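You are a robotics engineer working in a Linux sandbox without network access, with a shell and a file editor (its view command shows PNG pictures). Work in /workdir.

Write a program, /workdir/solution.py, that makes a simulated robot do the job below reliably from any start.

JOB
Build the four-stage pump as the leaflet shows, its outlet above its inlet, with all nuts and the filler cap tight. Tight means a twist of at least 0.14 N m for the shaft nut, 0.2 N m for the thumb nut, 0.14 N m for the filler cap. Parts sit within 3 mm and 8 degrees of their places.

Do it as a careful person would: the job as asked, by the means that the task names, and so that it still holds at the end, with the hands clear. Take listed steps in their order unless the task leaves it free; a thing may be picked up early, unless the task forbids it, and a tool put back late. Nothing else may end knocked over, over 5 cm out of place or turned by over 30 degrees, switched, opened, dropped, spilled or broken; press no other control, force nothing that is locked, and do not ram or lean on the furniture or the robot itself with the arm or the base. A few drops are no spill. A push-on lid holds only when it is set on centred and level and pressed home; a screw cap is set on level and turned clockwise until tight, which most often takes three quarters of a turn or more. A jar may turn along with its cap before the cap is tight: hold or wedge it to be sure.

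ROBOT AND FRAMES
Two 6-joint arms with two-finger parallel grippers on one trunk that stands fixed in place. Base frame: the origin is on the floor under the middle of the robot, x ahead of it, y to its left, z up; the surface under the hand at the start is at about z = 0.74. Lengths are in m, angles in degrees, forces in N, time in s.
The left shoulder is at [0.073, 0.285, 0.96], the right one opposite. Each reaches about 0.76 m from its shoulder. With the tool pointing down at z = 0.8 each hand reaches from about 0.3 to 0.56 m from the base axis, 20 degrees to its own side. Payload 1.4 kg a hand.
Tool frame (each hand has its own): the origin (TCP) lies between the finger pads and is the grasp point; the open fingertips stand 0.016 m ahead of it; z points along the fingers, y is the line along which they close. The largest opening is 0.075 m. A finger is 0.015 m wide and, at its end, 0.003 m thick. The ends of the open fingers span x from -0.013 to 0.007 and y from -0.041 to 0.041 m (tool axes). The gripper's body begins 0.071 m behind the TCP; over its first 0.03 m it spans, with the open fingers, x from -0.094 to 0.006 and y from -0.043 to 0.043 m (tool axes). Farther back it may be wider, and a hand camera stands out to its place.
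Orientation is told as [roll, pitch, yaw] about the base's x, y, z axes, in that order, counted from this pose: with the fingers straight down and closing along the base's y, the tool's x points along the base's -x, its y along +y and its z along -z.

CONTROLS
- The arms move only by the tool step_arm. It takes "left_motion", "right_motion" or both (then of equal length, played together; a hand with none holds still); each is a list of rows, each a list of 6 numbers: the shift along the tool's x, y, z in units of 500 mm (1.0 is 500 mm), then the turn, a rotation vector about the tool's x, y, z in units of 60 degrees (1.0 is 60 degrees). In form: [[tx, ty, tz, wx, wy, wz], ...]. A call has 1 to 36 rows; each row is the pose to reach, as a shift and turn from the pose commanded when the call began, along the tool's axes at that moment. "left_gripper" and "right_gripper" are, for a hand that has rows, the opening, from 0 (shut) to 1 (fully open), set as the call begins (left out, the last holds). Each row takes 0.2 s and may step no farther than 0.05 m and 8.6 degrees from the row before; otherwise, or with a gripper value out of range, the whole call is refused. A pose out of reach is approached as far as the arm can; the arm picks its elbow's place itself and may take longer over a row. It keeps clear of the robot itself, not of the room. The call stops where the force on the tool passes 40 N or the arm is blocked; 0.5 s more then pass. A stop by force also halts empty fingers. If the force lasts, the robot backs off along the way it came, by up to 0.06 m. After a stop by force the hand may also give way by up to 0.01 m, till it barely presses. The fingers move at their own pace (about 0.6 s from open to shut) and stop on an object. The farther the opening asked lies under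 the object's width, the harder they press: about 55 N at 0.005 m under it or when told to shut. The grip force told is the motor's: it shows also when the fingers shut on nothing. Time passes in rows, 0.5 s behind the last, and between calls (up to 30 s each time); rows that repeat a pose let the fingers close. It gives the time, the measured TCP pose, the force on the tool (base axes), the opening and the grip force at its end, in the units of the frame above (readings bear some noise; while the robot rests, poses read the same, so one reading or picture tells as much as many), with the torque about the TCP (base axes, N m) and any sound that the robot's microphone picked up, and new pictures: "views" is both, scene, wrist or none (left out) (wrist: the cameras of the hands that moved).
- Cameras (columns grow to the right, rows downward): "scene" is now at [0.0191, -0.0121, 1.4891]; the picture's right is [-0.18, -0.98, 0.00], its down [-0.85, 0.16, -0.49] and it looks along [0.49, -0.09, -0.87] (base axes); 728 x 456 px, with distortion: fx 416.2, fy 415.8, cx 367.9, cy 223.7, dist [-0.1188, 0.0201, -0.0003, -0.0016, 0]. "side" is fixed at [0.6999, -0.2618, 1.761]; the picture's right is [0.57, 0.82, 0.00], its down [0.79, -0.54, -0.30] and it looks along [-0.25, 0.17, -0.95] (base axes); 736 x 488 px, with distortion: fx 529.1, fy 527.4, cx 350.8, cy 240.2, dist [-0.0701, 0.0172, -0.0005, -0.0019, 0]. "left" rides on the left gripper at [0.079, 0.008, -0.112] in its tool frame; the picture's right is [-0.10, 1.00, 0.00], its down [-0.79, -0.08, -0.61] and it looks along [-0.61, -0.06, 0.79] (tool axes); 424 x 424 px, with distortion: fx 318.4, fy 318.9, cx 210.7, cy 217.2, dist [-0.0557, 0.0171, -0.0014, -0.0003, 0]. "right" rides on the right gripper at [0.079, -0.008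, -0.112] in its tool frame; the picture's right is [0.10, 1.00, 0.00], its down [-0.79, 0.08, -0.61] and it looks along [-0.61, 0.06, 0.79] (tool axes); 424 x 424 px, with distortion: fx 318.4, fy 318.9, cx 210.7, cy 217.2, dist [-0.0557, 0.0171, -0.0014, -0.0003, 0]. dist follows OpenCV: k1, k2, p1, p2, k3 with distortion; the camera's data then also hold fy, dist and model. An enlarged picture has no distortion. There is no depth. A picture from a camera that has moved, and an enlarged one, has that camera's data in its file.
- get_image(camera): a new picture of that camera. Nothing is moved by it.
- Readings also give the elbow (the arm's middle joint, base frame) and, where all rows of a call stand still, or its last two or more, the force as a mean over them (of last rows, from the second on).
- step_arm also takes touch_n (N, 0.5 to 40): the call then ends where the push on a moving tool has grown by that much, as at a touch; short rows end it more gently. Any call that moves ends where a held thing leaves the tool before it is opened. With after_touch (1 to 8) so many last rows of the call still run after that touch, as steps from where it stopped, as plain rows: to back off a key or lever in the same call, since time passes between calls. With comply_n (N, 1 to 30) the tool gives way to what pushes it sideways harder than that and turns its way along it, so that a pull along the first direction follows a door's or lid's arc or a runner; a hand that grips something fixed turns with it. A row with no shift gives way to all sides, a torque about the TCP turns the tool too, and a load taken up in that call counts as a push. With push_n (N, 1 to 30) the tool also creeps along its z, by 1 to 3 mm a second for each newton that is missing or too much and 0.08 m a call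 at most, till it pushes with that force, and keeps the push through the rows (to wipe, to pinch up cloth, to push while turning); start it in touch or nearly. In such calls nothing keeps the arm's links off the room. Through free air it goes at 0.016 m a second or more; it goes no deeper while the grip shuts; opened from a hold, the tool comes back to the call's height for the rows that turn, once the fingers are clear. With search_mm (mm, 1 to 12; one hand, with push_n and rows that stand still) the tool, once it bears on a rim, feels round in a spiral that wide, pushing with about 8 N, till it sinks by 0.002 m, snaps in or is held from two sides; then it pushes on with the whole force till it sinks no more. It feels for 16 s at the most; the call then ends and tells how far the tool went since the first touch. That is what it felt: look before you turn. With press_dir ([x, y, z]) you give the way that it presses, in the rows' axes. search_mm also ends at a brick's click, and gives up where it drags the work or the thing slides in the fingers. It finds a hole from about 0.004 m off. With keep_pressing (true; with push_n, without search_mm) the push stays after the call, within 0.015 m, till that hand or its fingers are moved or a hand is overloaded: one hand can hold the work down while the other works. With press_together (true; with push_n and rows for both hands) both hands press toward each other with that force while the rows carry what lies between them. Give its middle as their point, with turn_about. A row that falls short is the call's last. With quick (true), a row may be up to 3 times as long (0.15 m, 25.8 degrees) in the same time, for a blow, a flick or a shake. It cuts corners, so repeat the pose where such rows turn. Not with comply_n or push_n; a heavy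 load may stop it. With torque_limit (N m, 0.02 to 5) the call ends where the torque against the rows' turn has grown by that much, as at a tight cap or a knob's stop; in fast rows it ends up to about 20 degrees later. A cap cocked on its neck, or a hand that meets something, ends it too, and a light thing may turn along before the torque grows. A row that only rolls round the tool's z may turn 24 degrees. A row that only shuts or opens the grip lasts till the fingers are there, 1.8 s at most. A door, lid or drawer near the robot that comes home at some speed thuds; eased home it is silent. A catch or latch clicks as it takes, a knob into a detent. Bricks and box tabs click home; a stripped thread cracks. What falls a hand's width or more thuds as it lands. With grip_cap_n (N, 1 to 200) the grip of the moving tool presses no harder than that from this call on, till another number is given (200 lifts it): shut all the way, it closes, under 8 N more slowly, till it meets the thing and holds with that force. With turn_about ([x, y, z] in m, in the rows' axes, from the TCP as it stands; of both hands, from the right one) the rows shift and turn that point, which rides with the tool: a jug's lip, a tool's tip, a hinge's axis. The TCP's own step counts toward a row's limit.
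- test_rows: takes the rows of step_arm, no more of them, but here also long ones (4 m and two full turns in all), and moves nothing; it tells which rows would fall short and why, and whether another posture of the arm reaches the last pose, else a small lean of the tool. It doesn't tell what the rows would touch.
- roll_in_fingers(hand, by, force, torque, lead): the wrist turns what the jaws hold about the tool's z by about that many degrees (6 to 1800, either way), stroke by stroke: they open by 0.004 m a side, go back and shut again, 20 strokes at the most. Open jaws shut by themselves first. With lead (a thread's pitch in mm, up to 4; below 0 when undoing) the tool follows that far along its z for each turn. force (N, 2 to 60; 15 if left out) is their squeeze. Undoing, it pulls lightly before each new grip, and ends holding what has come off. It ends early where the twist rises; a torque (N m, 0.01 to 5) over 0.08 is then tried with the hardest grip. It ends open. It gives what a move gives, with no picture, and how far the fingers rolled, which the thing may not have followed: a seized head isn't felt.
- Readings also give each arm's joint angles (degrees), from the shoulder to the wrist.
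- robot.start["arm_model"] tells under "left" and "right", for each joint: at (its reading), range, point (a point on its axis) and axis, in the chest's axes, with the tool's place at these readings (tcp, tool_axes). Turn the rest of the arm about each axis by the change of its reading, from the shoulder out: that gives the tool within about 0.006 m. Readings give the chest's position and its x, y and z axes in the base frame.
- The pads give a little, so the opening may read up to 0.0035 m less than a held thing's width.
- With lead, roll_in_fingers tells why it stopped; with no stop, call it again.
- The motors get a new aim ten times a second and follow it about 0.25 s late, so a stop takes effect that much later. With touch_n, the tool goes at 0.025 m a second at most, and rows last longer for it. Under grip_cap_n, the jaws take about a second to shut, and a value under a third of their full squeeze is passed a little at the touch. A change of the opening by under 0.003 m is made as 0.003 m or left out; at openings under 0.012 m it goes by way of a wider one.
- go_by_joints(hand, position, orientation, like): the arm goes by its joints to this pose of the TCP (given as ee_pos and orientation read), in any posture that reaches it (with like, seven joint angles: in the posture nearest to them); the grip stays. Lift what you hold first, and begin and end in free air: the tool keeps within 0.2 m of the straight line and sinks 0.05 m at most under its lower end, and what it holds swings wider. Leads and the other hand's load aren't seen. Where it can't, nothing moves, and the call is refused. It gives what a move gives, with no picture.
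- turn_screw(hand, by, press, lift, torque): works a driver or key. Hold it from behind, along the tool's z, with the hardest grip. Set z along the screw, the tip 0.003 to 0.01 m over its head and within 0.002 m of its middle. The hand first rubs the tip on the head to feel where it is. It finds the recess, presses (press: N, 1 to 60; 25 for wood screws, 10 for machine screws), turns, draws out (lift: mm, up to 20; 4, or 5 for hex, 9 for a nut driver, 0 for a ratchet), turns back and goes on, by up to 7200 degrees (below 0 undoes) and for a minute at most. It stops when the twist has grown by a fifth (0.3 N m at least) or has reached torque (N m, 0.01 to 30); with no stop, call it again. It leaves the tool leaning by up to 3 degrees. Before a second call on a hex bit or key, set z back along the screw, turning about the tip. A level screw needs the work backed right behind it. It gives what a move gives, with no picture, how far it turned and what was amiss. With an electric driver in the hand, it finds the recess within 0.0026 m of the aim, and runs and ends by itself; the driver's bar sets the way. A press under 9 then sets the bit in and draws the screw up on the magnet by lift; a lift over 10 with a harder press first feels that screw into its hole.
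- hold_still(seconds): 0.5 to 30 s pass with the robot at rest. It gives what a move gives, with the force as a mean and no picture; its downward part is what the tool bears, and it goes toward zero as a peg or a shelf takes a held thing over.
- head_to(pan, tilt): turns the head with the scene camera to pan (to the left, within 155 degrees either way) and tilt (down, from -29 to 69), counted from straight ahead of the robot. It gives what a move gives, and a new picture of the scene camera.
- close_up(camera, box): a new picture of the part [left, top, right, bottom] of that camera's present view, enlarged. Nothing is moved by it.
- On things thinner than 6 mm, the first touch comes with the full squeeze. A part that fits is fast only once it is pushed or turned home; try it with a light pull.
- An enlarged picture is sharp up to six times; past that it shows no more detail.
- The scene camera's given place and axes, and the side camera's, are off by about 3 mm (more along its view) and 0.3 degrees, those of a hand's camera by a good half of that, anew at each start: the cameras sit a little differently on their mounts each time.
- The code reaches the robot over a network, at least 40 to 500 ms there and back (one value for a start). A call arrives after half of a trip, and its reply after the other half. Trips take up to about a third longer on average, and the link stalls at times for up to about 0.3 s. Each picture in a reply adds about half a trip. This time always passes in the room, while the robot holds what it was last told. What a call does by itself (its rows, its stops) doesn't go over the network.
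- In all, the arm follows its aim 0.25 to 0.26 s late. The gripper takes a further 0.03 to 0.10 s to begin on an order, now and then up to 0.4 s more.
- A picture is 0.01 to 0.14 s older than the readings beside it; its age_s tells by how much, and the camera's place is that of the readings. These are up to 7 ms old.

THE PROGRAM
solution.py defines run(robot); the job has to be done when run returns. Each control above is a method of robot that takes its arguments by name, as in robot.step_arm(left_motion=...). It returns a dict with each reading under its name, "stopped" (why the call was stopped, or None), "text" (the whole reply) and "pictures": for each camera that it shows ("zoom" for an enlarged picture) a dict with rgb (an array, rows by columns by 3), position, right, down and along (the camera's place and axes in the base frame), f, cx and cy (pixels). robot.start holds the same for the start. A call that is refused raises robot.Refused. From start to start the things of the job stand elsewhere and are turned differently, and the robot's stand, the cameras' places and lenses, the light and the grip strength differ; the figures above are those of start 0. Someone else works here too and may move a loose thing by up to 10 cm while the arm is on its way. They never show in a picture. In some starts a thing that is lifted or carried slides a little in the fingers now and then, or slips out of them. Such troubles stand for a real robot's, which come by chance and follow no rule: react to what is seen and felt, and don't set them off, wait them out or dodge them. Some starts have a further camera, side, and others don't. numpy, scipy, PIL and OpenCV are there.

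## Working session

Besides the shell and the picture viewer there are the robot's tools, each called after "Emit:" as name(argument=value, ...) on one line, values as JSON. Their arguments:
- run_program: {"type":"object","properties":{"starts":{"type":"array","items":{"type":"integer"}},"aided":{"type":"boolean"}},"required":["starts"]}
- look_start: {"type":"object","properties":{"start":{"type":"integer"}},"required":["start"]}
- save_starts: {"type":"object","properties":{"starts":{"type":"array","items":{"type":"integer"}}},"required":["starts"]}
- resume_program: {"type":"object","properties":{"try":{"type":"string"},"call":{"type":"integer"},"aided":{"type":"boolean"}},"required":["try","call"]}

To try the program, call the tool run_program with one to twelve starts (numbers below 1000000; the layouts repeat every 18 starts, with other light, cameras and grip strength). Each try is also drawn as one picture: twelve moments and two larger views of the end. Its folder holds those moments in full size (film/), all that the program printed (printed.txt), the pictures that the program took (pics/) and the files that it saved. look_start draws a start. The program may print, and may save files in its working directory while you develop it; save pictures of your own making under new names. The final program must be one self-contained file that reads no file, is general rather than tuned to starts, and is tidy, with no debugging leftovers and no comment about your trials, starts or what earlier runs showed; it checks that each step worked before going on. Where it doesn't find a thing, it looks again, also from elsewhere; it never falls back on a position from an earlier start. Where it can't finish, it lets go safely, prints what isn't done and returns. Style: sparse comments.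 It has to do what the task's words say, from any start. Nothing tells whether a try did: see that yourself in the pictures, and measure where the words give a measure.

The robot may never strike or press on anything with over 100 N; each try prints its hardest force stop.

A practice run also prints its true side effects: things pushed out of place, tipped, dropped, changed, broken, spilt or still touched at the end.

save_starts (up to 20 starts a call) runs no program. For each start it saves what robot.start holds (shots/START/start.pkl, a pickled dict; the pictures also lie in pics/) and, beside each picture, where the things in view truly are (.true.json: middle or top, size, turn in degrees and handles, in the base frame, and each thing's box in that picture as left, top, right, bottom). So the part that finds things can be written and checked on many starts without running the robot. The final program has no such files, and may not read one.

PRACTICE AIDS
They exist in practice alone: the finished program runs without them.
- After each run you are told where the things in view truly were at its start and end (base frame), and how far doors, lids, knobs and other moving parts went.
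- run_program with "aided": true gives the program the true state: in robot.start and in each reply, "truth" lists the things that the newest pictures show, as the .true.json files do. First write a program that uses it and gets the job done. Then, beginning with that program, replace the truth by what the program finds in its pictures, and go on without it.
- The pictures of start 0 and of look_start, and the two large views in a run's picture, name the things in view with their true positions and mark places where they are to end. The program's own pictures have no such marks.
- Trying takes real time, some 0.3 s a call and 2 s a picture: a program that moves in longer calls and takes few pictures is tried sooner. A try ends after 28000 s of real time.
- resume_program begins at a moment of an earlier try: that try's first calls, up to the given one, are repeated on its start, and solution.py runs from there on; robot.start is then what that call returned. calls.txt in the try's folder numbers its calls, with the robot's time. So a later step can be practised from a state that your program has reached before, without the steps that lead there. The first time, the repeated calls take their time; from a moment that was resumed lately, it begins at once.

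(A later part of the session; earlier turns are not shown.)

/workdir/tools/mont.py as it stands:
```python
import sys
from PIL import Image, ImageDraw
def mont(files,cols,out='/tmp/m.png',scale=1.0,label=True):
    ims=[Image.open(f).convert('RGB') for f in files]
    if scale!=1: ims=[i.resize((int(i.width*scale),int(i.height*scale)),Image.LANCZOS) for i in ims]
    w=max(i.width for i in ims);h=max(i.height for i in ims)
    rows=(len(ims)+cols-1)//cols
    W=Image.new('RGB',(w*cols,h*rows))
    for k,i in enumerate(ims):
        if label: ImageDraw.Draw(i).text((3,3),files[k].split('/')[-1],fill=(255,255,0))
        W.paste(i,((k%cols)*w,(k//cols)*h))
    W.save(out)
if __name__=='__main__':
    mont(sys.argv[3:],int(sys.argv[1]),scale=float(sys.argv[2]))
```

```bash
cd /workdir; cat tools/vis.py; cat tools/dims.py; cat tools/dev.py; cat tools/calfit.py
```

```text
import numpy as np, cv2
from kin import rv, logr, UP
def unit(v): return v/np.linalg.norm(v,axis=-1,keepdims=True)
LUM,GREEN,RED,WARM,ANY=range(5)
class View:
    def __init__(s,p):
        s.p=np.array(p['position'],float); u,_,v=np.linalg.svd(np.c_[p['right'],p['down'],p['along']]); s.R=u@v
        s.f=np.array([p['f'],p.get('fy',p['f'])]); s.c=np.array([p['cx'],p['cy']]); s.rgb=np.ascontiguousarray(p['rgb'])
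        if 'dist' in p:
            K=np.array([[s.f[0],0,s.c[0]],[0,s.f[1],s.c[1]],[0,0,1]]); s.rgb=cv2.undistort(s.rgb,K,np.array(p['dist'],float))
        s.h,s.w=s.rgb.shape[:2]
        L=cv2.GaussianBlur(s.rgb.astype(np.float32),(0,0),0.8)/100
        r,g,b=L[...,0],L[...,1],L[...,2]
        s.ch=np.dstack([(r+g+b)/3,g-r,r-g,(r+g)/2-b])
    def px(s,X,pose=None):
        p,R=pose or (s.p,s.R)
        Y=(X-p)@R
        return Y[...,:2]/Y[...,2:]*s.f+s.c
    def ray(s,uv):
        n=(np.asarray(uv,float)-s.c)/s.f
        return np.concatenate([n,np.ones(n.shape[:-1]+(1,))],-1)@s.R.T
    def onz(s,uv,z):
        d=s.ray(uv); return s.p+d*(z-s.p[2])/d[...,2:]
# an edge sample: point(3), tangent(3), outward(3), channel, sign of the change going outward
def pack(X,T,O,ch,sg):
    n=len(X); return np.c_[X,np.broadcast_to(T,(n,3)),np.broadcast_to(O,(n,3)),np.full(n,ch),np.full(n,sg)]
def line(a,b,out,ch=ANY,sg=0,n=12):
    a,b=np.array(a,float),np.array(b,float); t=(np.arange(n)[:,None]+.5)/n
    return pack(a+t*(b-a),unit(b-a),out,ch,sg)
def ring(c,r,ch=ANY,sg=0,n=36,a0=0,a1=2*np.pi,axes=np.eye(3)):
    a=a0+(a1-a0)*(np.arange(n)+.5)/n
    O=np.outer(np.cos(a),axes[0])+np.outer(np.sin(a),axes[1]); T=np.outer(-np.sin(a),axes[0])+np.outer(np.cos(a),axes[1])
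    return pack(c+r*O,T,O,ch,sg)
def sides(c,r,z0,z1,eye,ch=ANY,sg=0,n=10):
    d=eye[:2]-c[:2]; a=np.arctan2(d[1],d[0]); b=np.arccos(min(r/np.hypot(*d),1)); out=[]
    for t in (a-b,a+b):
        o=np.array([np.cos(t),np.sin(t),0]); q=np.array([c[0],c[1],0])+r*o
        out.append(line(q+z0*UP,q+z1*UP,o,ch,sg,n))
    return np.vstack(out)
def hidden(X,eye,cyl=(),box=(),eps=0.0004):
    d=eye-X; h=np.zeros(len(X),bool); d=np.where(np.abs(d)<1e-9,1e-9,d)
    for cx,cy,r,z0,z1 in cyl:
        o=X[:,:2]-[cx,cy]; a=(d[:,:2]**2).sum(1); b=(o*d[:,:2]).sum(1); q=b*b-a*((o*o).sum(1)-(r-eps)**2)
        s=np.sqrt(np.maximum(q,0)); u=(z0+eps-X[:,2])/d[:,2]; v=(z1-eps-X[:,2])/d[:,2]
        h|=(q>0)&(np.maximum.reduce([(-b-s)/a,np.minimum(u,v),0*a])<np.minimum.reduce([(-b+s)/a,np.maximum(u,v),0*a+1]))
    for lo,hi in box:
        u=(np.add(lo,eps)-X)/d; v=(np.subtract(hi,eps)-X)/d
        h|=np.maximum(np.minimum(u,v).max(1),0)<np.minimum(np.maximum(u,v).min(1),1)
    return h
def normals(v,E,pose):
    u=v.px(E[:,:3],pose); t=unit(v.px(E[:,:3]+1e-4*E[:,3:6],pose)-u); n=t[:,::-1]*[1,-1]
    n*=np.where(((v.px(E[:,:3]+1e-4*E[:,6:9],pose)-u)*n).sum(1)<0,-1,1)[:,None]
    return u,n,t
def profiles(v,E,u,n,t,span):
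    k=np.arange(-span-1,span+2)
    P=0
    for off in (-1.5,0,1.5):
        xy=(u[:,None]+off*t[:,None]+k[None,:,None]*n[:,None]).astype(np.float32)
        P=P+cv2.remap(v.ch,xy[...,0],xy[...,1],cv2.INTER_LINEAR,borderMode=cv2.BORDER_REPLICATE)/3
    G=(P[:,2:]-P[:,:-2])/2
    ch=E[:,9].astype(int)
    S=np.take_along_axis(G,np.minimum(ch,3)[:,None,None],2)[...,0]*E[:,10:11]
    A=np.sqrt(G[...,0]**2+G[...,1]**2+2*G[...,3]**2)
    return np.where((ch==ANY)[:,None],A,np.maximum(S,0))/(P[...,0].mean(1,keepdims=True)+.15)
def peaks(S,span,floor=0.012):
    m=S[:,1:-1]; ok=(m>S[:,:-2])&(m>=S[:,2:])&(m>floor)&(m>0.3*m.max(1,keepdims=True))
    den=S[:,:-2]-2*m+S[:,2:]
    pos=np.arange(-span+1,span)+0.5*(S[:,:-2]-S[:,2:])/np.where(ok,den,-1)
    return np.where(ok,pos,1e3),m
def draw(v,E,pose,res=None,scale=1):
    im=cv2.resize(v.rgb,None,fx=scale,fy=scale,interpolation=cv2.INTER_CUBIC)
    u=v.px(E[:,:3],pose)
    for i,q in enumerate(u):
        col=(255,255,0) if res is None or abs(res[i])<1.5 else (255,0,0)
        if np.abs(q).max()<5000: cv2.circle(im,tuple(np.round(((q+.5)*scale-.5)*16).astype(int)),18,col,-1,cv2.LINE_AA,4)
    return im
def skew(v): return np.array([[0,-v[2],v[1]],[v[2],0,-v[0]],[-v[1],v[0],0]])
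def moved(t0,R0,tw): return t0+tw[:3],rv(tw[3:])@R0
def rel(v,t,R): return (v.p-t)@R,R.T@v.R
def jac(v,X,t,R):
    """pixel motion of object points per twist of the object"""
    W=X@R.T; Y=(W+t-v.p)@v.R
    D=(v.R.T[None,:2]-(Y[:,:2]/Y[:,2:])[:,:,None]*v.R.T[None,2:])*(v.f[None,:,None]/Y[:,2,None,None])
    return np.concatenate([D,np.cross(W[:,None],D)],2)
def usable(v,E,pose,mask=None):
    ok=(E[:,:3]-pose[0])@pose[1][:,2]>0.02
    u=v.px(E[:,:3],pose); ok&=(u>3).all(1)&(u<[v.w-4,v.h-4]).all(1)
    if mask is not None:
        k=np.clip(u,0,[v.w-1,v.h-1]).astype(int); ok&=mask[k[:,1],k[:,0]]==0
    return E[ok]
def shifts(v,E,pose,reach,mask,count):
    """image shifts within reach that lay the model's edges on the picture's"""
    k=max(1,int(np.ceil(reach/22))); w,h=v.w//k,v.h//k
    I=cv2.GaussianBlur(cv2.resize(v.ch[:h*k,:w*k],(w,h),interpolation=cv2.INTER_AREA),(0,0),1.0)
    gy,gx=np.gradient(I,axis=(0,1))/(I[...,:1]+.15); m=int(np.ceil(reach/k))
    if mask is not None:
        bad=cv2.resize(mask,(w,h),interpolation=cv2.INTER_NEAREST)>0; gx[bad]=0; gy[bad]=0
    u,n,t=normals(v,E,pose); q=np.round((u+.5)/k-.5).astype(int); S=np.zeros((2*m+1,2*m+1),np.float32)
    gx,gy=[np.pad(g,((m+1,m+2),(m+1,m+2),(0,0))) for g in (gx,gy)]
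    for (x,y),d,e in zip(q+1,n.astype(np.float32),E):
        sl=np.s_[y:y+2*m+1,x:x+2*m+1]; c=int(e[9])
        if c==ANY:
            a=gx[sl]*d[0]+gy[sl]*d[1]; b=gx[sl]*d[1]-gy[sl]*d[0]
            r=0.6*(np.sqrt(a[...,0]**2+a[...,1]**2+2*a[...,3]**2)-np.sqrt(b[...,0]**2+b[...,1]**2+2*b[...,3]**2))
        else:
            r=(gx[sl][...,c]*d[0]+gy[sl][...,c]*d[1])*e[10]-0.7*np.abs(gx[sl][...,c]*d[1]-gy[sl][...,c]*d[0])
        r=np.maximum(r,0); S+=r/(r+0.03)
    out=[]
    for _ in range(count):
        y,x=np.unravel_index(S.argmax(),S.shape); out.append(np.array([x-m,y-m],float)*k); S[max(0,y-3):y+4,max(0,x-3):x+4]=0
    return out,k
class Fit: pass
def fit(v,model,t0,R0,B,mask=None,count=3,noise=1.5):
    """pose of a model near (t0,R0); the columns of B are the one-sigma twists that it may be off by"""
    E0=usable(v,model(rel(v,t0,R0)[0]),rel(v,t0,R0),mask)
    if len(E0)<8: return None
    Jm=jac(v,E0[:,:3],t0,R0)@B; Jc=Jm.mean(0); reach=float(np.clip(3*np.linalg.norm(Jc,2),6,130))
    cands,k=shifts(v,E0,rel(v,t0,R0),reach,mask,count)
    wide=float(np.clip(2*np.sqrt(((Jm-Jc)**2).sum((1,2)).mean()),2*k+3,22))
    best=None
    for d in cands:
        x=Jc.T@np.linalg.solve(Jc@Jc.T+np.eye(2),d)
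        for span in (wide,wide*.6+1,wide*.3+2,4,3):
            t,R=moved(t0,R0,B@x); pose=rel(v,t,R); E=usable(v,model(pose[0]),pose,mask)
            if len(E)<8: break
            u,n,tg=normals(v,E,pose); sp=int(span)+2; pos,mag=peaks(profiles(v,E,u,n,tg,sp),sp)
            A=np.einsum('ni,nij->nj',n,jac(v,E[:,:3],t,R))@B; x0=x.copy(); rel_mag=mag/(mag.max(1,keepdims=True)+1e-6)
            for sc in np.geomspace(span*.6,max(span*.25,.8),4):
                r=pos-(A@(x-x0))[:,None]
                j=np.argmax(rel_mag/(1+(r/sc)**2),1); i=np.arange(len(j)); r=r[i,j]
                w=np.where(np.abs(r)<50,1/(1+(r/sc)**2)**2,0)*mag[i,j]/(mag[i,j]+0.02)/max(noise,sc)**2
                H=(A*w[:,None]).T@A+np.eye(len(x)); x=x+np.linalg.solve(H,A.T@(w*r)-x)
        else:
            f=Fit(); f.t,f.R=moved(t0,R0,B@x); f.x=x; f.cov=B@np.linalg.inv(H)@B.T; f.E=E; f.res=r; f.q=u+pos[i,j][:,None]*n; f.n=n
            f.good=np.abs(r)<1.5; f.share=f.good.mean(); f.info=None
            f.score=(np.exp(-.5*(r/1.0)**2)*mag[i,j]/(mag[i,j]+0.02)).sum()/max(len(E),len(E0))-0.002*x@x
            if best is None or f.score>best.score: best=f
    return best
def camera_basis(v,t,sp,sr):
    """twists of an object at t that stand for errors of the camera's place and aim"""
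    B=np.zeros((6,6)); B[:3,:3]=np.eye(3)*sp; B[3:,3:]=np.eye(3)*sr; B[:3,3:]=-skew(t-v.p)*sr
    return B
def search(v,model,t0,R0,B,mask=None,enough=0.5,tries=14):
    """fit, begun anew from spread guesses of distance and turn until it is good"""
    rng=np.random.default_rng(0); best=None
    for k in range(tries):
        t,R=moved(t0,R0,B@rng.normal(size=B.shape[1])*(k>0))
        if k:
            a=unit(t-v.p); b=unit(t0-v.p); Q=rv(np.cross(a,b)); t,R=v.p+Q@(t-v.p),Q@R
        f=fit(v,model,t,R,B,mask,count=2)
        if f and (best is None or f.score>best.score): best=f
        if best and best.score>enough: break
    return best
import sys,glob; sys.path.insert(0,'/workdir/tools')
from dev import loadpic; from vis import *
import pickle
from scipy.optimize import least_squares
np.set_printoptions(precision=4,suppress=True,linewidth=180)
D0=dict(fx=.065,fy=.077,fz=.005,gx=.050,gy=.062,gz0=.006,gz1=.015,sx=.058,sy=.070,sr=.004,sz=.007,hr=.034,hz=.050,ro=.0245,ri=.021,rz=.053,rz0=.051,
        px=.048,pz=.033,pr=.009,ry=.0505,rr=.004,rt=.193,rtr=.003,st=.150,str=.003,sthr=.004,rthr=.004)
def model(D,eye):
    g=lambda *a:np.array(a,float); E=[]
    d=type('D',(),D)
    for sx in (-1,1):
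        near=eye[0]*sx>d.gx; z=d.gz0 if near else d.gz1
        E.append(line([sx*d.gx,-d.gy+.004,z],[sx*d.gx,d.gy-.004,z],[sx,0,-1e-3*near],GREEN,-1,24))
        near=eye[1]*sx>d.gy; z=d.gz0 if near else d.gz1
        E.append(line([-d.gx+.004,sx*d.gy,z],[d.gx-.004,sx*d.gy,z],[0,sx,0],GREEN,-1,20))
        near=eye[0]*sx>d.fx; z=0 if near else d.fz
        E.append(line([sx*d.fx,-d.fy+.004,z],[sx*d.fx,d.fy-.004,z],[sx,0,0],WARM,1,20))
        near=eye[1]*sx>d.fy; z=0 if near else d.fz
        E.append(line([-d.fx+.004,sx*d.fy,z],[d.fx-.004,sx*d.fy,z],[0,sx,0],WARM,1,16))
        for sy in (-1,1): E.append(ring(g(sx*d.sx,sy*d.sy,d.sz),d.sr,LUM,1,10))
        c=g(0,sx*d.ry,0)
        E.append(sides(c,d.rr,.03,.168,eye,n=20)); E.append(sides(c,d.rthr,.175,.188,eye,n=3))
        a=np.arctan2(-(eye-c)[1],-(eye-c)[0]); E.append(ring(c+d.rt*UP,d.rtr,ANY,0,6,a-1,a+1))
    a=np.arctan2(-eye[1],-eye[0])
    E.append(sides(g(0,0,0),d.sthr,.138,.147,eye,n=3)); E.append(ring(d.st*UP,d.str,ANY,0,6,a-1,a+1))
    E.append(ring(d.rz0*UP,d.ro,GREEN,1,20,a+np.pi/2+.3,a+3*np.pi/2-.3))
    E.append(ring(d.rz*UP,d.ri,GREEN,1,20,a+np.pi/2+.3,a+3*np.pi/2-.3)*[1,1,1,1,1,1,-1,-1,-1,1,1])
    E.append(ring(d.hz*UP,d.hr,ANY,0,30,a-1.3,a+1.3))
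    E.append(sides(g(0,0,0),d.hr,.02,.047,eye,n=5))
    E.append(ring(g(-d.px,0,d.pz),d.pr,RED,-1,24,axes=np.eye(3)[1:]))
    return np.vstack(E)
def solids(D):
    d=type('D',(),D)
    cyl=[(0,0,d.hr,0.01,d.hz),(0,d.ry,d.rr,0,d.rt),(0,-d.ry,d.rr,0,d.rt),(0,0,.006,.05,.135),(0,d.ry,.008,.01,.026),(0,-d.ry,.008,.01,.026)]
    box=[([-d.px+.001,-.013,.022],[0,.013,.044]),([-d.gx+.001,-d.gy+.001,d.gz0],[d.gx-.001,d.gy-.001,d.gz1-.001]),([-.063,-.018,0],[-.049,.018,.016]),([.049,-.018,0],[.063,.018,.016]),([-.016,.061,0],[.016,.075,.016]),([-.016,-.075,0],[.016,-.061,.016])]
    return cyl,box
def pose_of(p0,R0,x): return p0+x[:3],rv(x[3:])@R0
if __name__=='__main__':
    groups=[]
    for run in sorted(glob.glob('/workdir/runs/004_*')):
        b=pickle.load(open(run+'/log.pkl','rb'))['b']; b[2]=.74
        vs=[View(loadpic(f'{run}/pics/00{k}_zoom.png')) for k in (5,6)]
        # shift search
        best=None; v=vs[0]
        for dx in np.arange(-.012,.02,.002):
            for dy in np.arange(-.008,.0081,.002):
                p=v.p-b-[dx,dy,0]; E=model(D0,p); E=E[E[:,9]==GREEN]
                u,n,t=normals(v,E,(p,v.R)); sc=np.minimum(profiles(v,E,u,n,t,4).max(1),.15).sum()
                if best is None or sc>best[0]: best=sc,p
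        groups.append([vs,best[1],vs[0].R,np.zeros(6),b])
    D=dict(D0); keys=[k for k in D0 if k not in('fy',)]+['fy']
    for it,span in enumerate((10,8,6,5,4,4)):
        obs=[]
        for gi,(vs,p0,R0,x,b) in enumerate(groups):
            pose=pose_of(p0,R0,x); E=model(D,pose[0]); vis=~hidden(E[:,:3],pose[0],*solids(D))
            for v in vs:
                u,n,t=normals(v,E,pose); pos,m=peaks(profiles(v,E,u,n,t,span),span)
                k=np.argmax(np.where(pos<100,m*np.exp(-.5*(pos/span*1.5)**2),-1),1); off=pos[np.arange(len(k)),k]
                ok=vis&(off<100)&(u>5).all(1)&(u<[v.w-5,v.h-5]).all(1)
                obs.append((gi,v,ok,(u+off[:,None]*n)[ok],n[ok]))
        def res(z):
            Dz=dict(zip(keys,z[:len(keys)])); X=z[len(keys):].reshape(-1,6); r=[]
            ps=[pose_of(g[1],g[2],x) for g,x in zip(groups,X)]; Es=[model(Dz,p[0]) for p in ps]
            for gi,v,ok,q,n in obs: r.append(((v.px(Es[gi][ok,:3],ps[gi])-q)*n).sum(1))
            r.append((X[:,3:5]/.004).ravel()*1); r.append(X[:,2]/.004*1); r.append((z[:len(keys)]-[D0[k] for k in keys])/.003)
            return np.concatenate(r)
        z=np.r_[[D[k] for k in keys],np.concatenate([g[3] for g in groups])]
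        o=least_squares(res,z,loss='cauchy',f_scale=1.,x_scale=1e-3,max_nfev=8,diff_step=None)
        D=dict(zip(keys,o.x[:len(keys)]))
        for g,x in zip(groups,o.x[len(keys):].reshape(-1,6)): g[3]=x
        print(it,np.median(np.abs(o.fun)))
    print({k:round(float(v),5) for k,v in D.items()})
    for g in groups: print(g[0][0].p-g[1]-g[3][:3],g[3][2],np.degrees(g[3][3:]))
    ims=[]
    for g in groups[:2]:
        pose=pose_of(g[1],g[2],g[3]); E=model(D,pose[0]); E=E[~hidden(E[:,:3],pose[0],*solids(D))]
        ims.append(np.hstack([draw(v,E,pose) for v in g[0]]))
    cv2.imwrite('/tmp/m.png',np.vstack(ims)[:,:,::-1])
    pickle.dump(D,open('/workdir/tools/D.pkl','wb'))
import numpy as np, json, pickle, cv2
from scipy.spatial.transform import Rotation as Ro
np.set_printoptions(precision=4,suppress=True,linewidth=180)
def loadpic(path):
    d=json.load(open(path.replace('.png','.json')))
    for k in ('position','right','down','along','dist'):
        if k in d: d[k]=np.array(d[k],float)
    d['rgb']=cv2.imread(path)[:,:,::-1].copy()
    return d
def ray(p,uv):
    uv=np.asarray(uv,float).reshape(-1,2)
    K=np.array([[p['f'],0,p['cx']],[0,p.get('fy',p['f']),p['cy']],[0,0,1]])
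    n=cv2.undistortPoints(uv[:,None],K,p.get('dist',np.zeros(5)))[:,0]
    d=n[:,:1]*p['right']+n[:,1:]*p['down']+p['along']
    return d/np.linalg.norm(d,axis=1,keepdims=True)
def onz(p,uv,z):
    d=ray(p,uv); return p['position']+d*((z-p['position'][2])/d[:,2])[:,None]
def tri(obs):
    A=np.zeros((3,3));b=np.zeros(3)
    for p,uv in obs:
        d=ray(p,uv)[0];M=np.eye(3)-np.outer(d,d);A+=M;b+=M@p['position']
    return np.linalg.solve(A,b)
def start(i): return pickle.load(open(f'/workdir/shots/{i}/start.pkl','rb'))
def loadlog(run):
    L=pickle.load(open(f'/workdir/runs/{run}/log.pkl','rb'))
    for p in L['pics']: p['pic']['rgb']=cv2.imdecode(p['pic']['rgb'],1)
    return L
def show(ims,cols,scale=1,out='/tmp/m.png'):
    ims=[cv2.resize(i,None,fx=scale,fy=scale,interpolation=cv2.INTER_AREA if scale<1 else cv2.INTER_CUBIC) for i in ims]
    h=max(i.shape[0] for i in ims);w=max(i.shape[1] for i in ims);rows=-(-len(ims)//cols)
    W=np.zeros((rows*h,cols*w,3),np.uint8)
    for k,i in enumerate(ims): W[k//cols*h:k//cols*h+i.shape[0],k%cols*w:k%cols*w+i.shape[1]]=i
    cv2.imwrite(out,W[:,:,::-1])
import sys; sys.path.insert(0,'/workdir/tools')
from dev import *; from vis import *; import dims, time
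D=pickle.load(open('/workdir/tools/D.pkl','rb'))
def pump(eye):
    E=dims.model(D,eye); return E[~hidden(E[:,:3],eye,*dims.solids(D))]
def finger_mask(v):
    g=v.rgb.max(2); m=(cv2.blur(g,(3,3))<60).astype(np.uint8)&(v.rgb.max(2).astype(int)-v.rgb.min(2)<16)
    m=cv2.morphologyEx(m.astype(np.uint8),cv2.MORPH_OPEN,np.ones((5,5))); n,l=cv2.connectedComponents(m)
    k=np.unique(l[-3]); return cv2.dilate(np.isin(l,k[k>0]).astype(np.uint8),np.ones((7,7)))
if __name__=='__main__':
  for run in sys.argv[1:]:
    L=loadlog(run); v=View(L['pics'][0]['pic'])
    f=fit(v,pump,L['b'],np.eye(3),np.diag([.006,.006,.003,.004,.004,.03])); print(f.t,np.degrees(logr(f.R)),f.score,f.share)
    t0,R0=f.t,f.R; out=[]; ims=[]; T=time.time()
    for k,p in enumerate(L['pics']):
        if p['tag'] not in('left','right'): continue
        v=View(p['pic']); m=finger_mask(v)
        f=search(v,pump,t0,R0,camera_basis(v,t0,.010,.055),m)
        e,Rc=rel(v,f.t,f.R); cp=t0+R0@e; cR=R0@Rc
        out.append(dict(k=k,t=f.t,R=f.R,cp=cp,cR=cR,score=f.score,cov=f.cov,E=f.E,q=f.q,n=f.n,good=f.good))
        ims.append(draw(v,f.E,rel(v,f.t,f.R),f.res))
    print(time.time()-T,np.sort([o['score'] for o in out])[[0,1,2,3,5,10,20,50]])
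    pickle.dump(dict(out=out,t0=t0,R0=R0),open(f'/workdir/runs/{run}_fit.pkl','wb'))
    o=np.argsort([o['score'] for o in out]); show([ims[i] for i in o[[0,1,2,3,10,20,50,80]]],4)
```

View /workdir/start0/pics/000_scene.png

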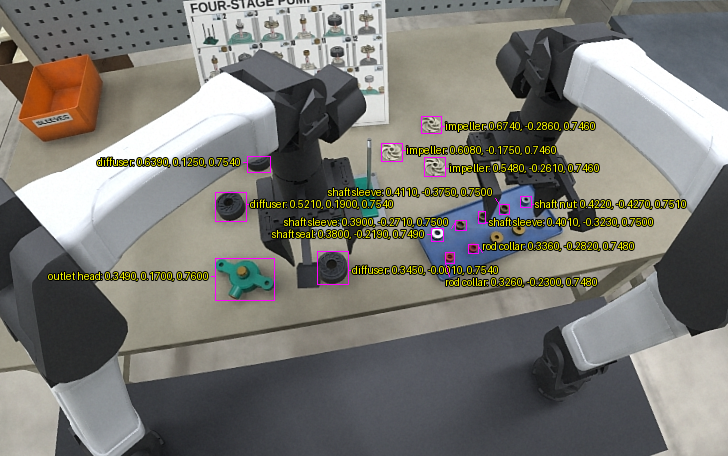

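```bash
cd /workdir; ls runs/002_start6 runs/002_start6/pics runs/003_start6/pics runs/004_start0/pics; cat runs/002_start6/calls.txt | head -40; cat tools/main_calib.py; cat shots/0/pics/*scene.true.json | head -60
```

```text
runs/002_start6:
calls.txt
film
film.png
pics
printed.txt
solution.py

runs/002_start6/pics:
000_left.json
000_left.png
000_right.json
000_right.png
000_scene.json
000_scene.png
000_side.json
000_side.png
001_zoom.json
001_zoom.png
002_zoom.json
002_zoom.png
003_zoom.json
003_zoom.png
004_zoom.json
004_zoom.png
005_zoom.json
005_zoom.png
006_zoom.json
006_zoom.png
007_zoom.json
007_zoom.png
008_zoom.json
008_zoom.png
009_zoom.json
009_zoom.png
010_zoom.json
010_zoom.png
011_zoom.json
011_zoom.png
012_zoom.json
012_zoom.png

runs/003_start6/pics:
000_left.json
000_left.png
000_right.json
000_right.png
000_scene.json
000_scene.png
000_side.json
000_side.png
001_right.json
001_right.png
002_right.json
002_right.png
002_scene.json
002_scene.png
003_zoom.json
003_zoom.png
004_right.json
004_right.png
004_scene.json
004_scene.png
005_zoom.json
005_zoom.png
006_right.json
006_right.png
006_scene.json
006_scene.png
007_zoom.json
007_zoom.png
008_right.json
008_right.png
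008_scene.json
008_scene.png
009_zoom.json
009_zoom.png
010_right.json
010_right.png
010_scene.json
010_scene.png
011_zoom.json
011_zoom.png
012_right.json
012_right.png
013_side.json
013_side.png

runs/004_start0/pics:
000_left.json
000_left.png
000_right.json
000_right.png
000_scene.json
000_scene.png
000_side.json
000_side.png
003_scene.json
003_scene.png
004_zoom.json
004_zoom.png
005_zoom.json
005_zoom.png
006_zoom.json
006_zoom.png
007_zoom.json
007_zoom.png
1 0.1 s close_up
2 0.3 s close_up
3 0.5 s close_up
4 0.7 s close_up
5 0.8 s close_up
6 1.0 s close_up
7 1.2 s close_up
8 1.4 s close_up
9 1.6 s close_up
10 1.8 s close_up
11 2.0 s close_up
12 2.2 s close_up
def run(robot):
    rng=np.random.default_rng(int(abs(robot.start['left_ee_pos'][0])*1e4))
    A={h:Arm(robot,h) for h in ('left','right')}
    park={'left':([0.22,0.47,0.98],rot([0,0,30])),'right':([0.22,-0.47,0.98],rot([0,0,-30]))}
    for h in A: A[h].sync(*park[h])
    c,b=find_pump(robot); b=b+[0.008,0.002,0]; b[2]=0.74
    pics=[]
    def keep(tag,pic,**k):
        p=dict(pic); p['rgb']=cv2.imencode('.png',p['rgb'])[1]; pics.append(dict(tag=tag,pic=p,log=len(LOG)-1,**k))
    keep('scene',zoom(robot,c,'scene',b+[0,0,0.06],80))
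    for h,a in A.items():
        cam0=Cam(robot.start['pictures'][h]); p0=np.array(robot.start[h+'_ee_pos']); R0=rot(robot.start[h+'_orientation'])
        tc=R0.T@(cam0.p-p0); Rc=R0.T@cam0.R
        sg=1 if h=='left' else -1
        a.go([0.33,0.25*sg,0.98],lean_rot(-20*sg,25))
        n=0
        while n<36:
            p=np.array([rng.uniform(0.28,b[0]-0.06),b[1]+sg*rng.uniform(-0.06,0.25),rng.uniform(0.84,0.98)])
            az=np.degrees(np.arctan2(b[1]-p[1],b[0]+.05-p[0]))+rng.uniform(-10,10); R=rot([rng.uniform(-15,15),-rng.uniform(10,60),az])
            if a.ch.margin(a.ch.ik(p,R,a.q))<0.1: continue
            cam0.p=p+R@tc; cam0.R=R@Rc
            if cam0.p[2]<0.84: continue
            u=cam0.px(b+[0,0,0.02])[0]
            if not(150<u[0]<275 and 60<u[1]<150): continue
            if any(a.ch.margin(a.ch.ik(a.cp+(p-a.cp)*t,a.cR@rv(t*logr(a.cR.T@R)),a.q))<0.05 for t in (.25,.5,.75)): continue
            n+=1
            for k in range(3 if n%4==0 else 1):
                if k: p=p+rng.normal(0,0.003 if k==1 else 0.001,3)
                a.go(p,R,hold=1)
                keep(h,zoom(robot,cam0,h,b+[0,0,0.06],190),p=a.p,R=a.R,q=a.q,cp=a.cp,cR=a.cR)
        a.go([0.33,0.25*sg,0.98],lean_rot(-20*sg,25)); a.go(*park[h])
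    a=A['left']
    p=np.array([0.40,0.12,1.08]); y=p-c.p; y/=np.linalg.norm(y); z=np.cross(y,UP); z/=np.linalg.norm(z)
    a.go([0.33,0.3,1.05],lean_rot(-30,45))
    for name in ('y','x'):
        for s in (1,-1):
            R=np.c_[np.cross(s*y,z),s*y,z] if name=='y' else np.c_[s*y,np.cross(z,s*y),z]
            try:
                a.sync(p,R); keep('grip',zoom(robot,c,'scene',p-0.06*z,110),p=a.p,R=a.R); break
            except robot.Refused as e: print(e)
    pickle.dump(dict(b=b,pics=pics,LOG=LOG,start={k:v for k,v in robot.start.items() if k!='pictures'}),open('log.pkl','wb'))
{"time_s": 0.0, "things": [{"name": "shaft seal", "centre": [0.38, -0.219, 0.749], "size": [0.024, 0.024, 0.011], "yaw": -79.0, "tilt": 0, "foot_top_z": [0.744, 0.755], "box": [431, 228, 443, 241]}, {"name": "impeller", "centre": [0.674, -0.286, 0.746], "size": [0.047, 0.047, 0.012], "yaw": -144.0, "tilt": 0, "foot_top_z": [0.74, 0.752], "box": [421, 116, 441, 133]}, {"name": "shaft sleeve", "centre": [0.39, -0.271, 0.75], "size": [0.019, 0.019, 0.012], "yaw": -79.0, "tilt": 0, "foot_top_z": [0.744, 0.756], "box": [455, 220, 466, 230]}, {"name": "diffuser", "centre": [0.345, -0.001, 0.754], "size": [0.058, 0.058, 0.028], "yaw": -63.0, "tilt": 0, "foot_top_z": [0.74, 0.768], "box": [317, 251, 348, 284]}, {"name": "impeller", "centre": [0.548, -0.261, 0.746], "size": [0.047, 0.047, 0.012], "yaw": 38.0, "tilt": 0, "foot_top_z": [0.74, 0.752], "box": [424, 157, 445, 176]}, {"name": "shaft sleeve", "centre": [0.401, -0.323, 0.75], "size": [0.019, 0.019, 0.012], "yaw": -79.0, "tilt": 0, "foot_top_z": [0.744, 0.756], "box": [478, 211, 485, 223]}, {"name": "diffuser", "centre": [0.521, 0.19, 0.754], "size": [0.058, 0.058, 0.028], "yaw": 155.0, "tilt": 0, "foot_top_z": [0.74, 0.768], "box": [215, 192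, 246, 221]}, {"name": "impeller", "centre": [0.608, -0.175, 0.746], "size": [0.047, 0.047, 0.012], "yaw": 96.0, "tilt": 0, "foot_top_z": [0.74, 0.752], "box": [381, 143, 402, 161]}, {"name": "shaft sleeve", "centre": [0.411, -0.375, 0.75], "size": [0.019, 0.019, 0.012], "yaw": -79.0, "tilt": 0, "foot_top_z": [0.744, 0.756], "box": [499, 204, 509, 214]}, {"name": "diffuser", "centre": [0.513, 0.092, 0.754], "size": [0.058, 0.058, 0.028], "yaw": -82.0, "tilt": 0, "foot_top_z": [0.74, 0.768]}, {"name": "impeller", "centre": [0.589, -0.388, 0.746], "size": [0.047, 0.047, 0.012], "yaw": 178.0, "tilt": 0, "foot_top_z": [0.74, 0.752]}, {"name": "diffuser", "centre": [0.639, 0.125, 0.754], "size": [0.058, 0.058, 0.028], "yaw": 162.0, "tilt": 0, "foot_top_z": [0.74, 0.768], "box": [247, 156, 270, 172]}, {"name": "outlet head", "centre": [0.349, 0.17, 0.76], "size": [0.124, 0.075, 0.04], "yaw": -122.0, "tilt": 0, "foot_top_z": [0.74, 0.78], "box": [215, 258, 274, 300]}, {"name": "rod collar", "centre": [0.326, -0.23, 0.748], "size": [0.018, 0.018, 0.008], "yaw": -79.0, "tilt": 0, "foot_top_z": [0.744, 0.752], "box": [445, 252, 454, 263]}, {"name": "rod collar", "centre": [0.336, -0.282, 0.748], "size": [0.018, 0.018, 0.008], "yaw": -79.0, "tilt": 0, "foot_top_z": [0.744, 0.752], "box": [468, 244, 478, 253]}, {"name": "shaft nut", "centre": [0.422, -0.427, 0.751], "size": [0.019, 0.019, 0.014], "yaw": -79.0, "tilt": 0, "foot_top_z": [0.744, 0.758], "box": [520, 196, 531, 207]}]}
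```

```bash
cd /workdir; python3 tools/mont.py 2 1 runs/002_start6/pics/00{1,2,3,4}_zoom.png; cp /tmp/m.png /tmp/m1.png; python3 tools/mont.py 2 1 runs/002_start6/pics/00{5,6,7,8}_zoom.png; cp /tmp/m.png /tmp/m2.png;  python3 tools/mont.py 2 1 runs/002_start6/pics/0{09,10,11,12}_zoom.png
```

```text
(no output)
```

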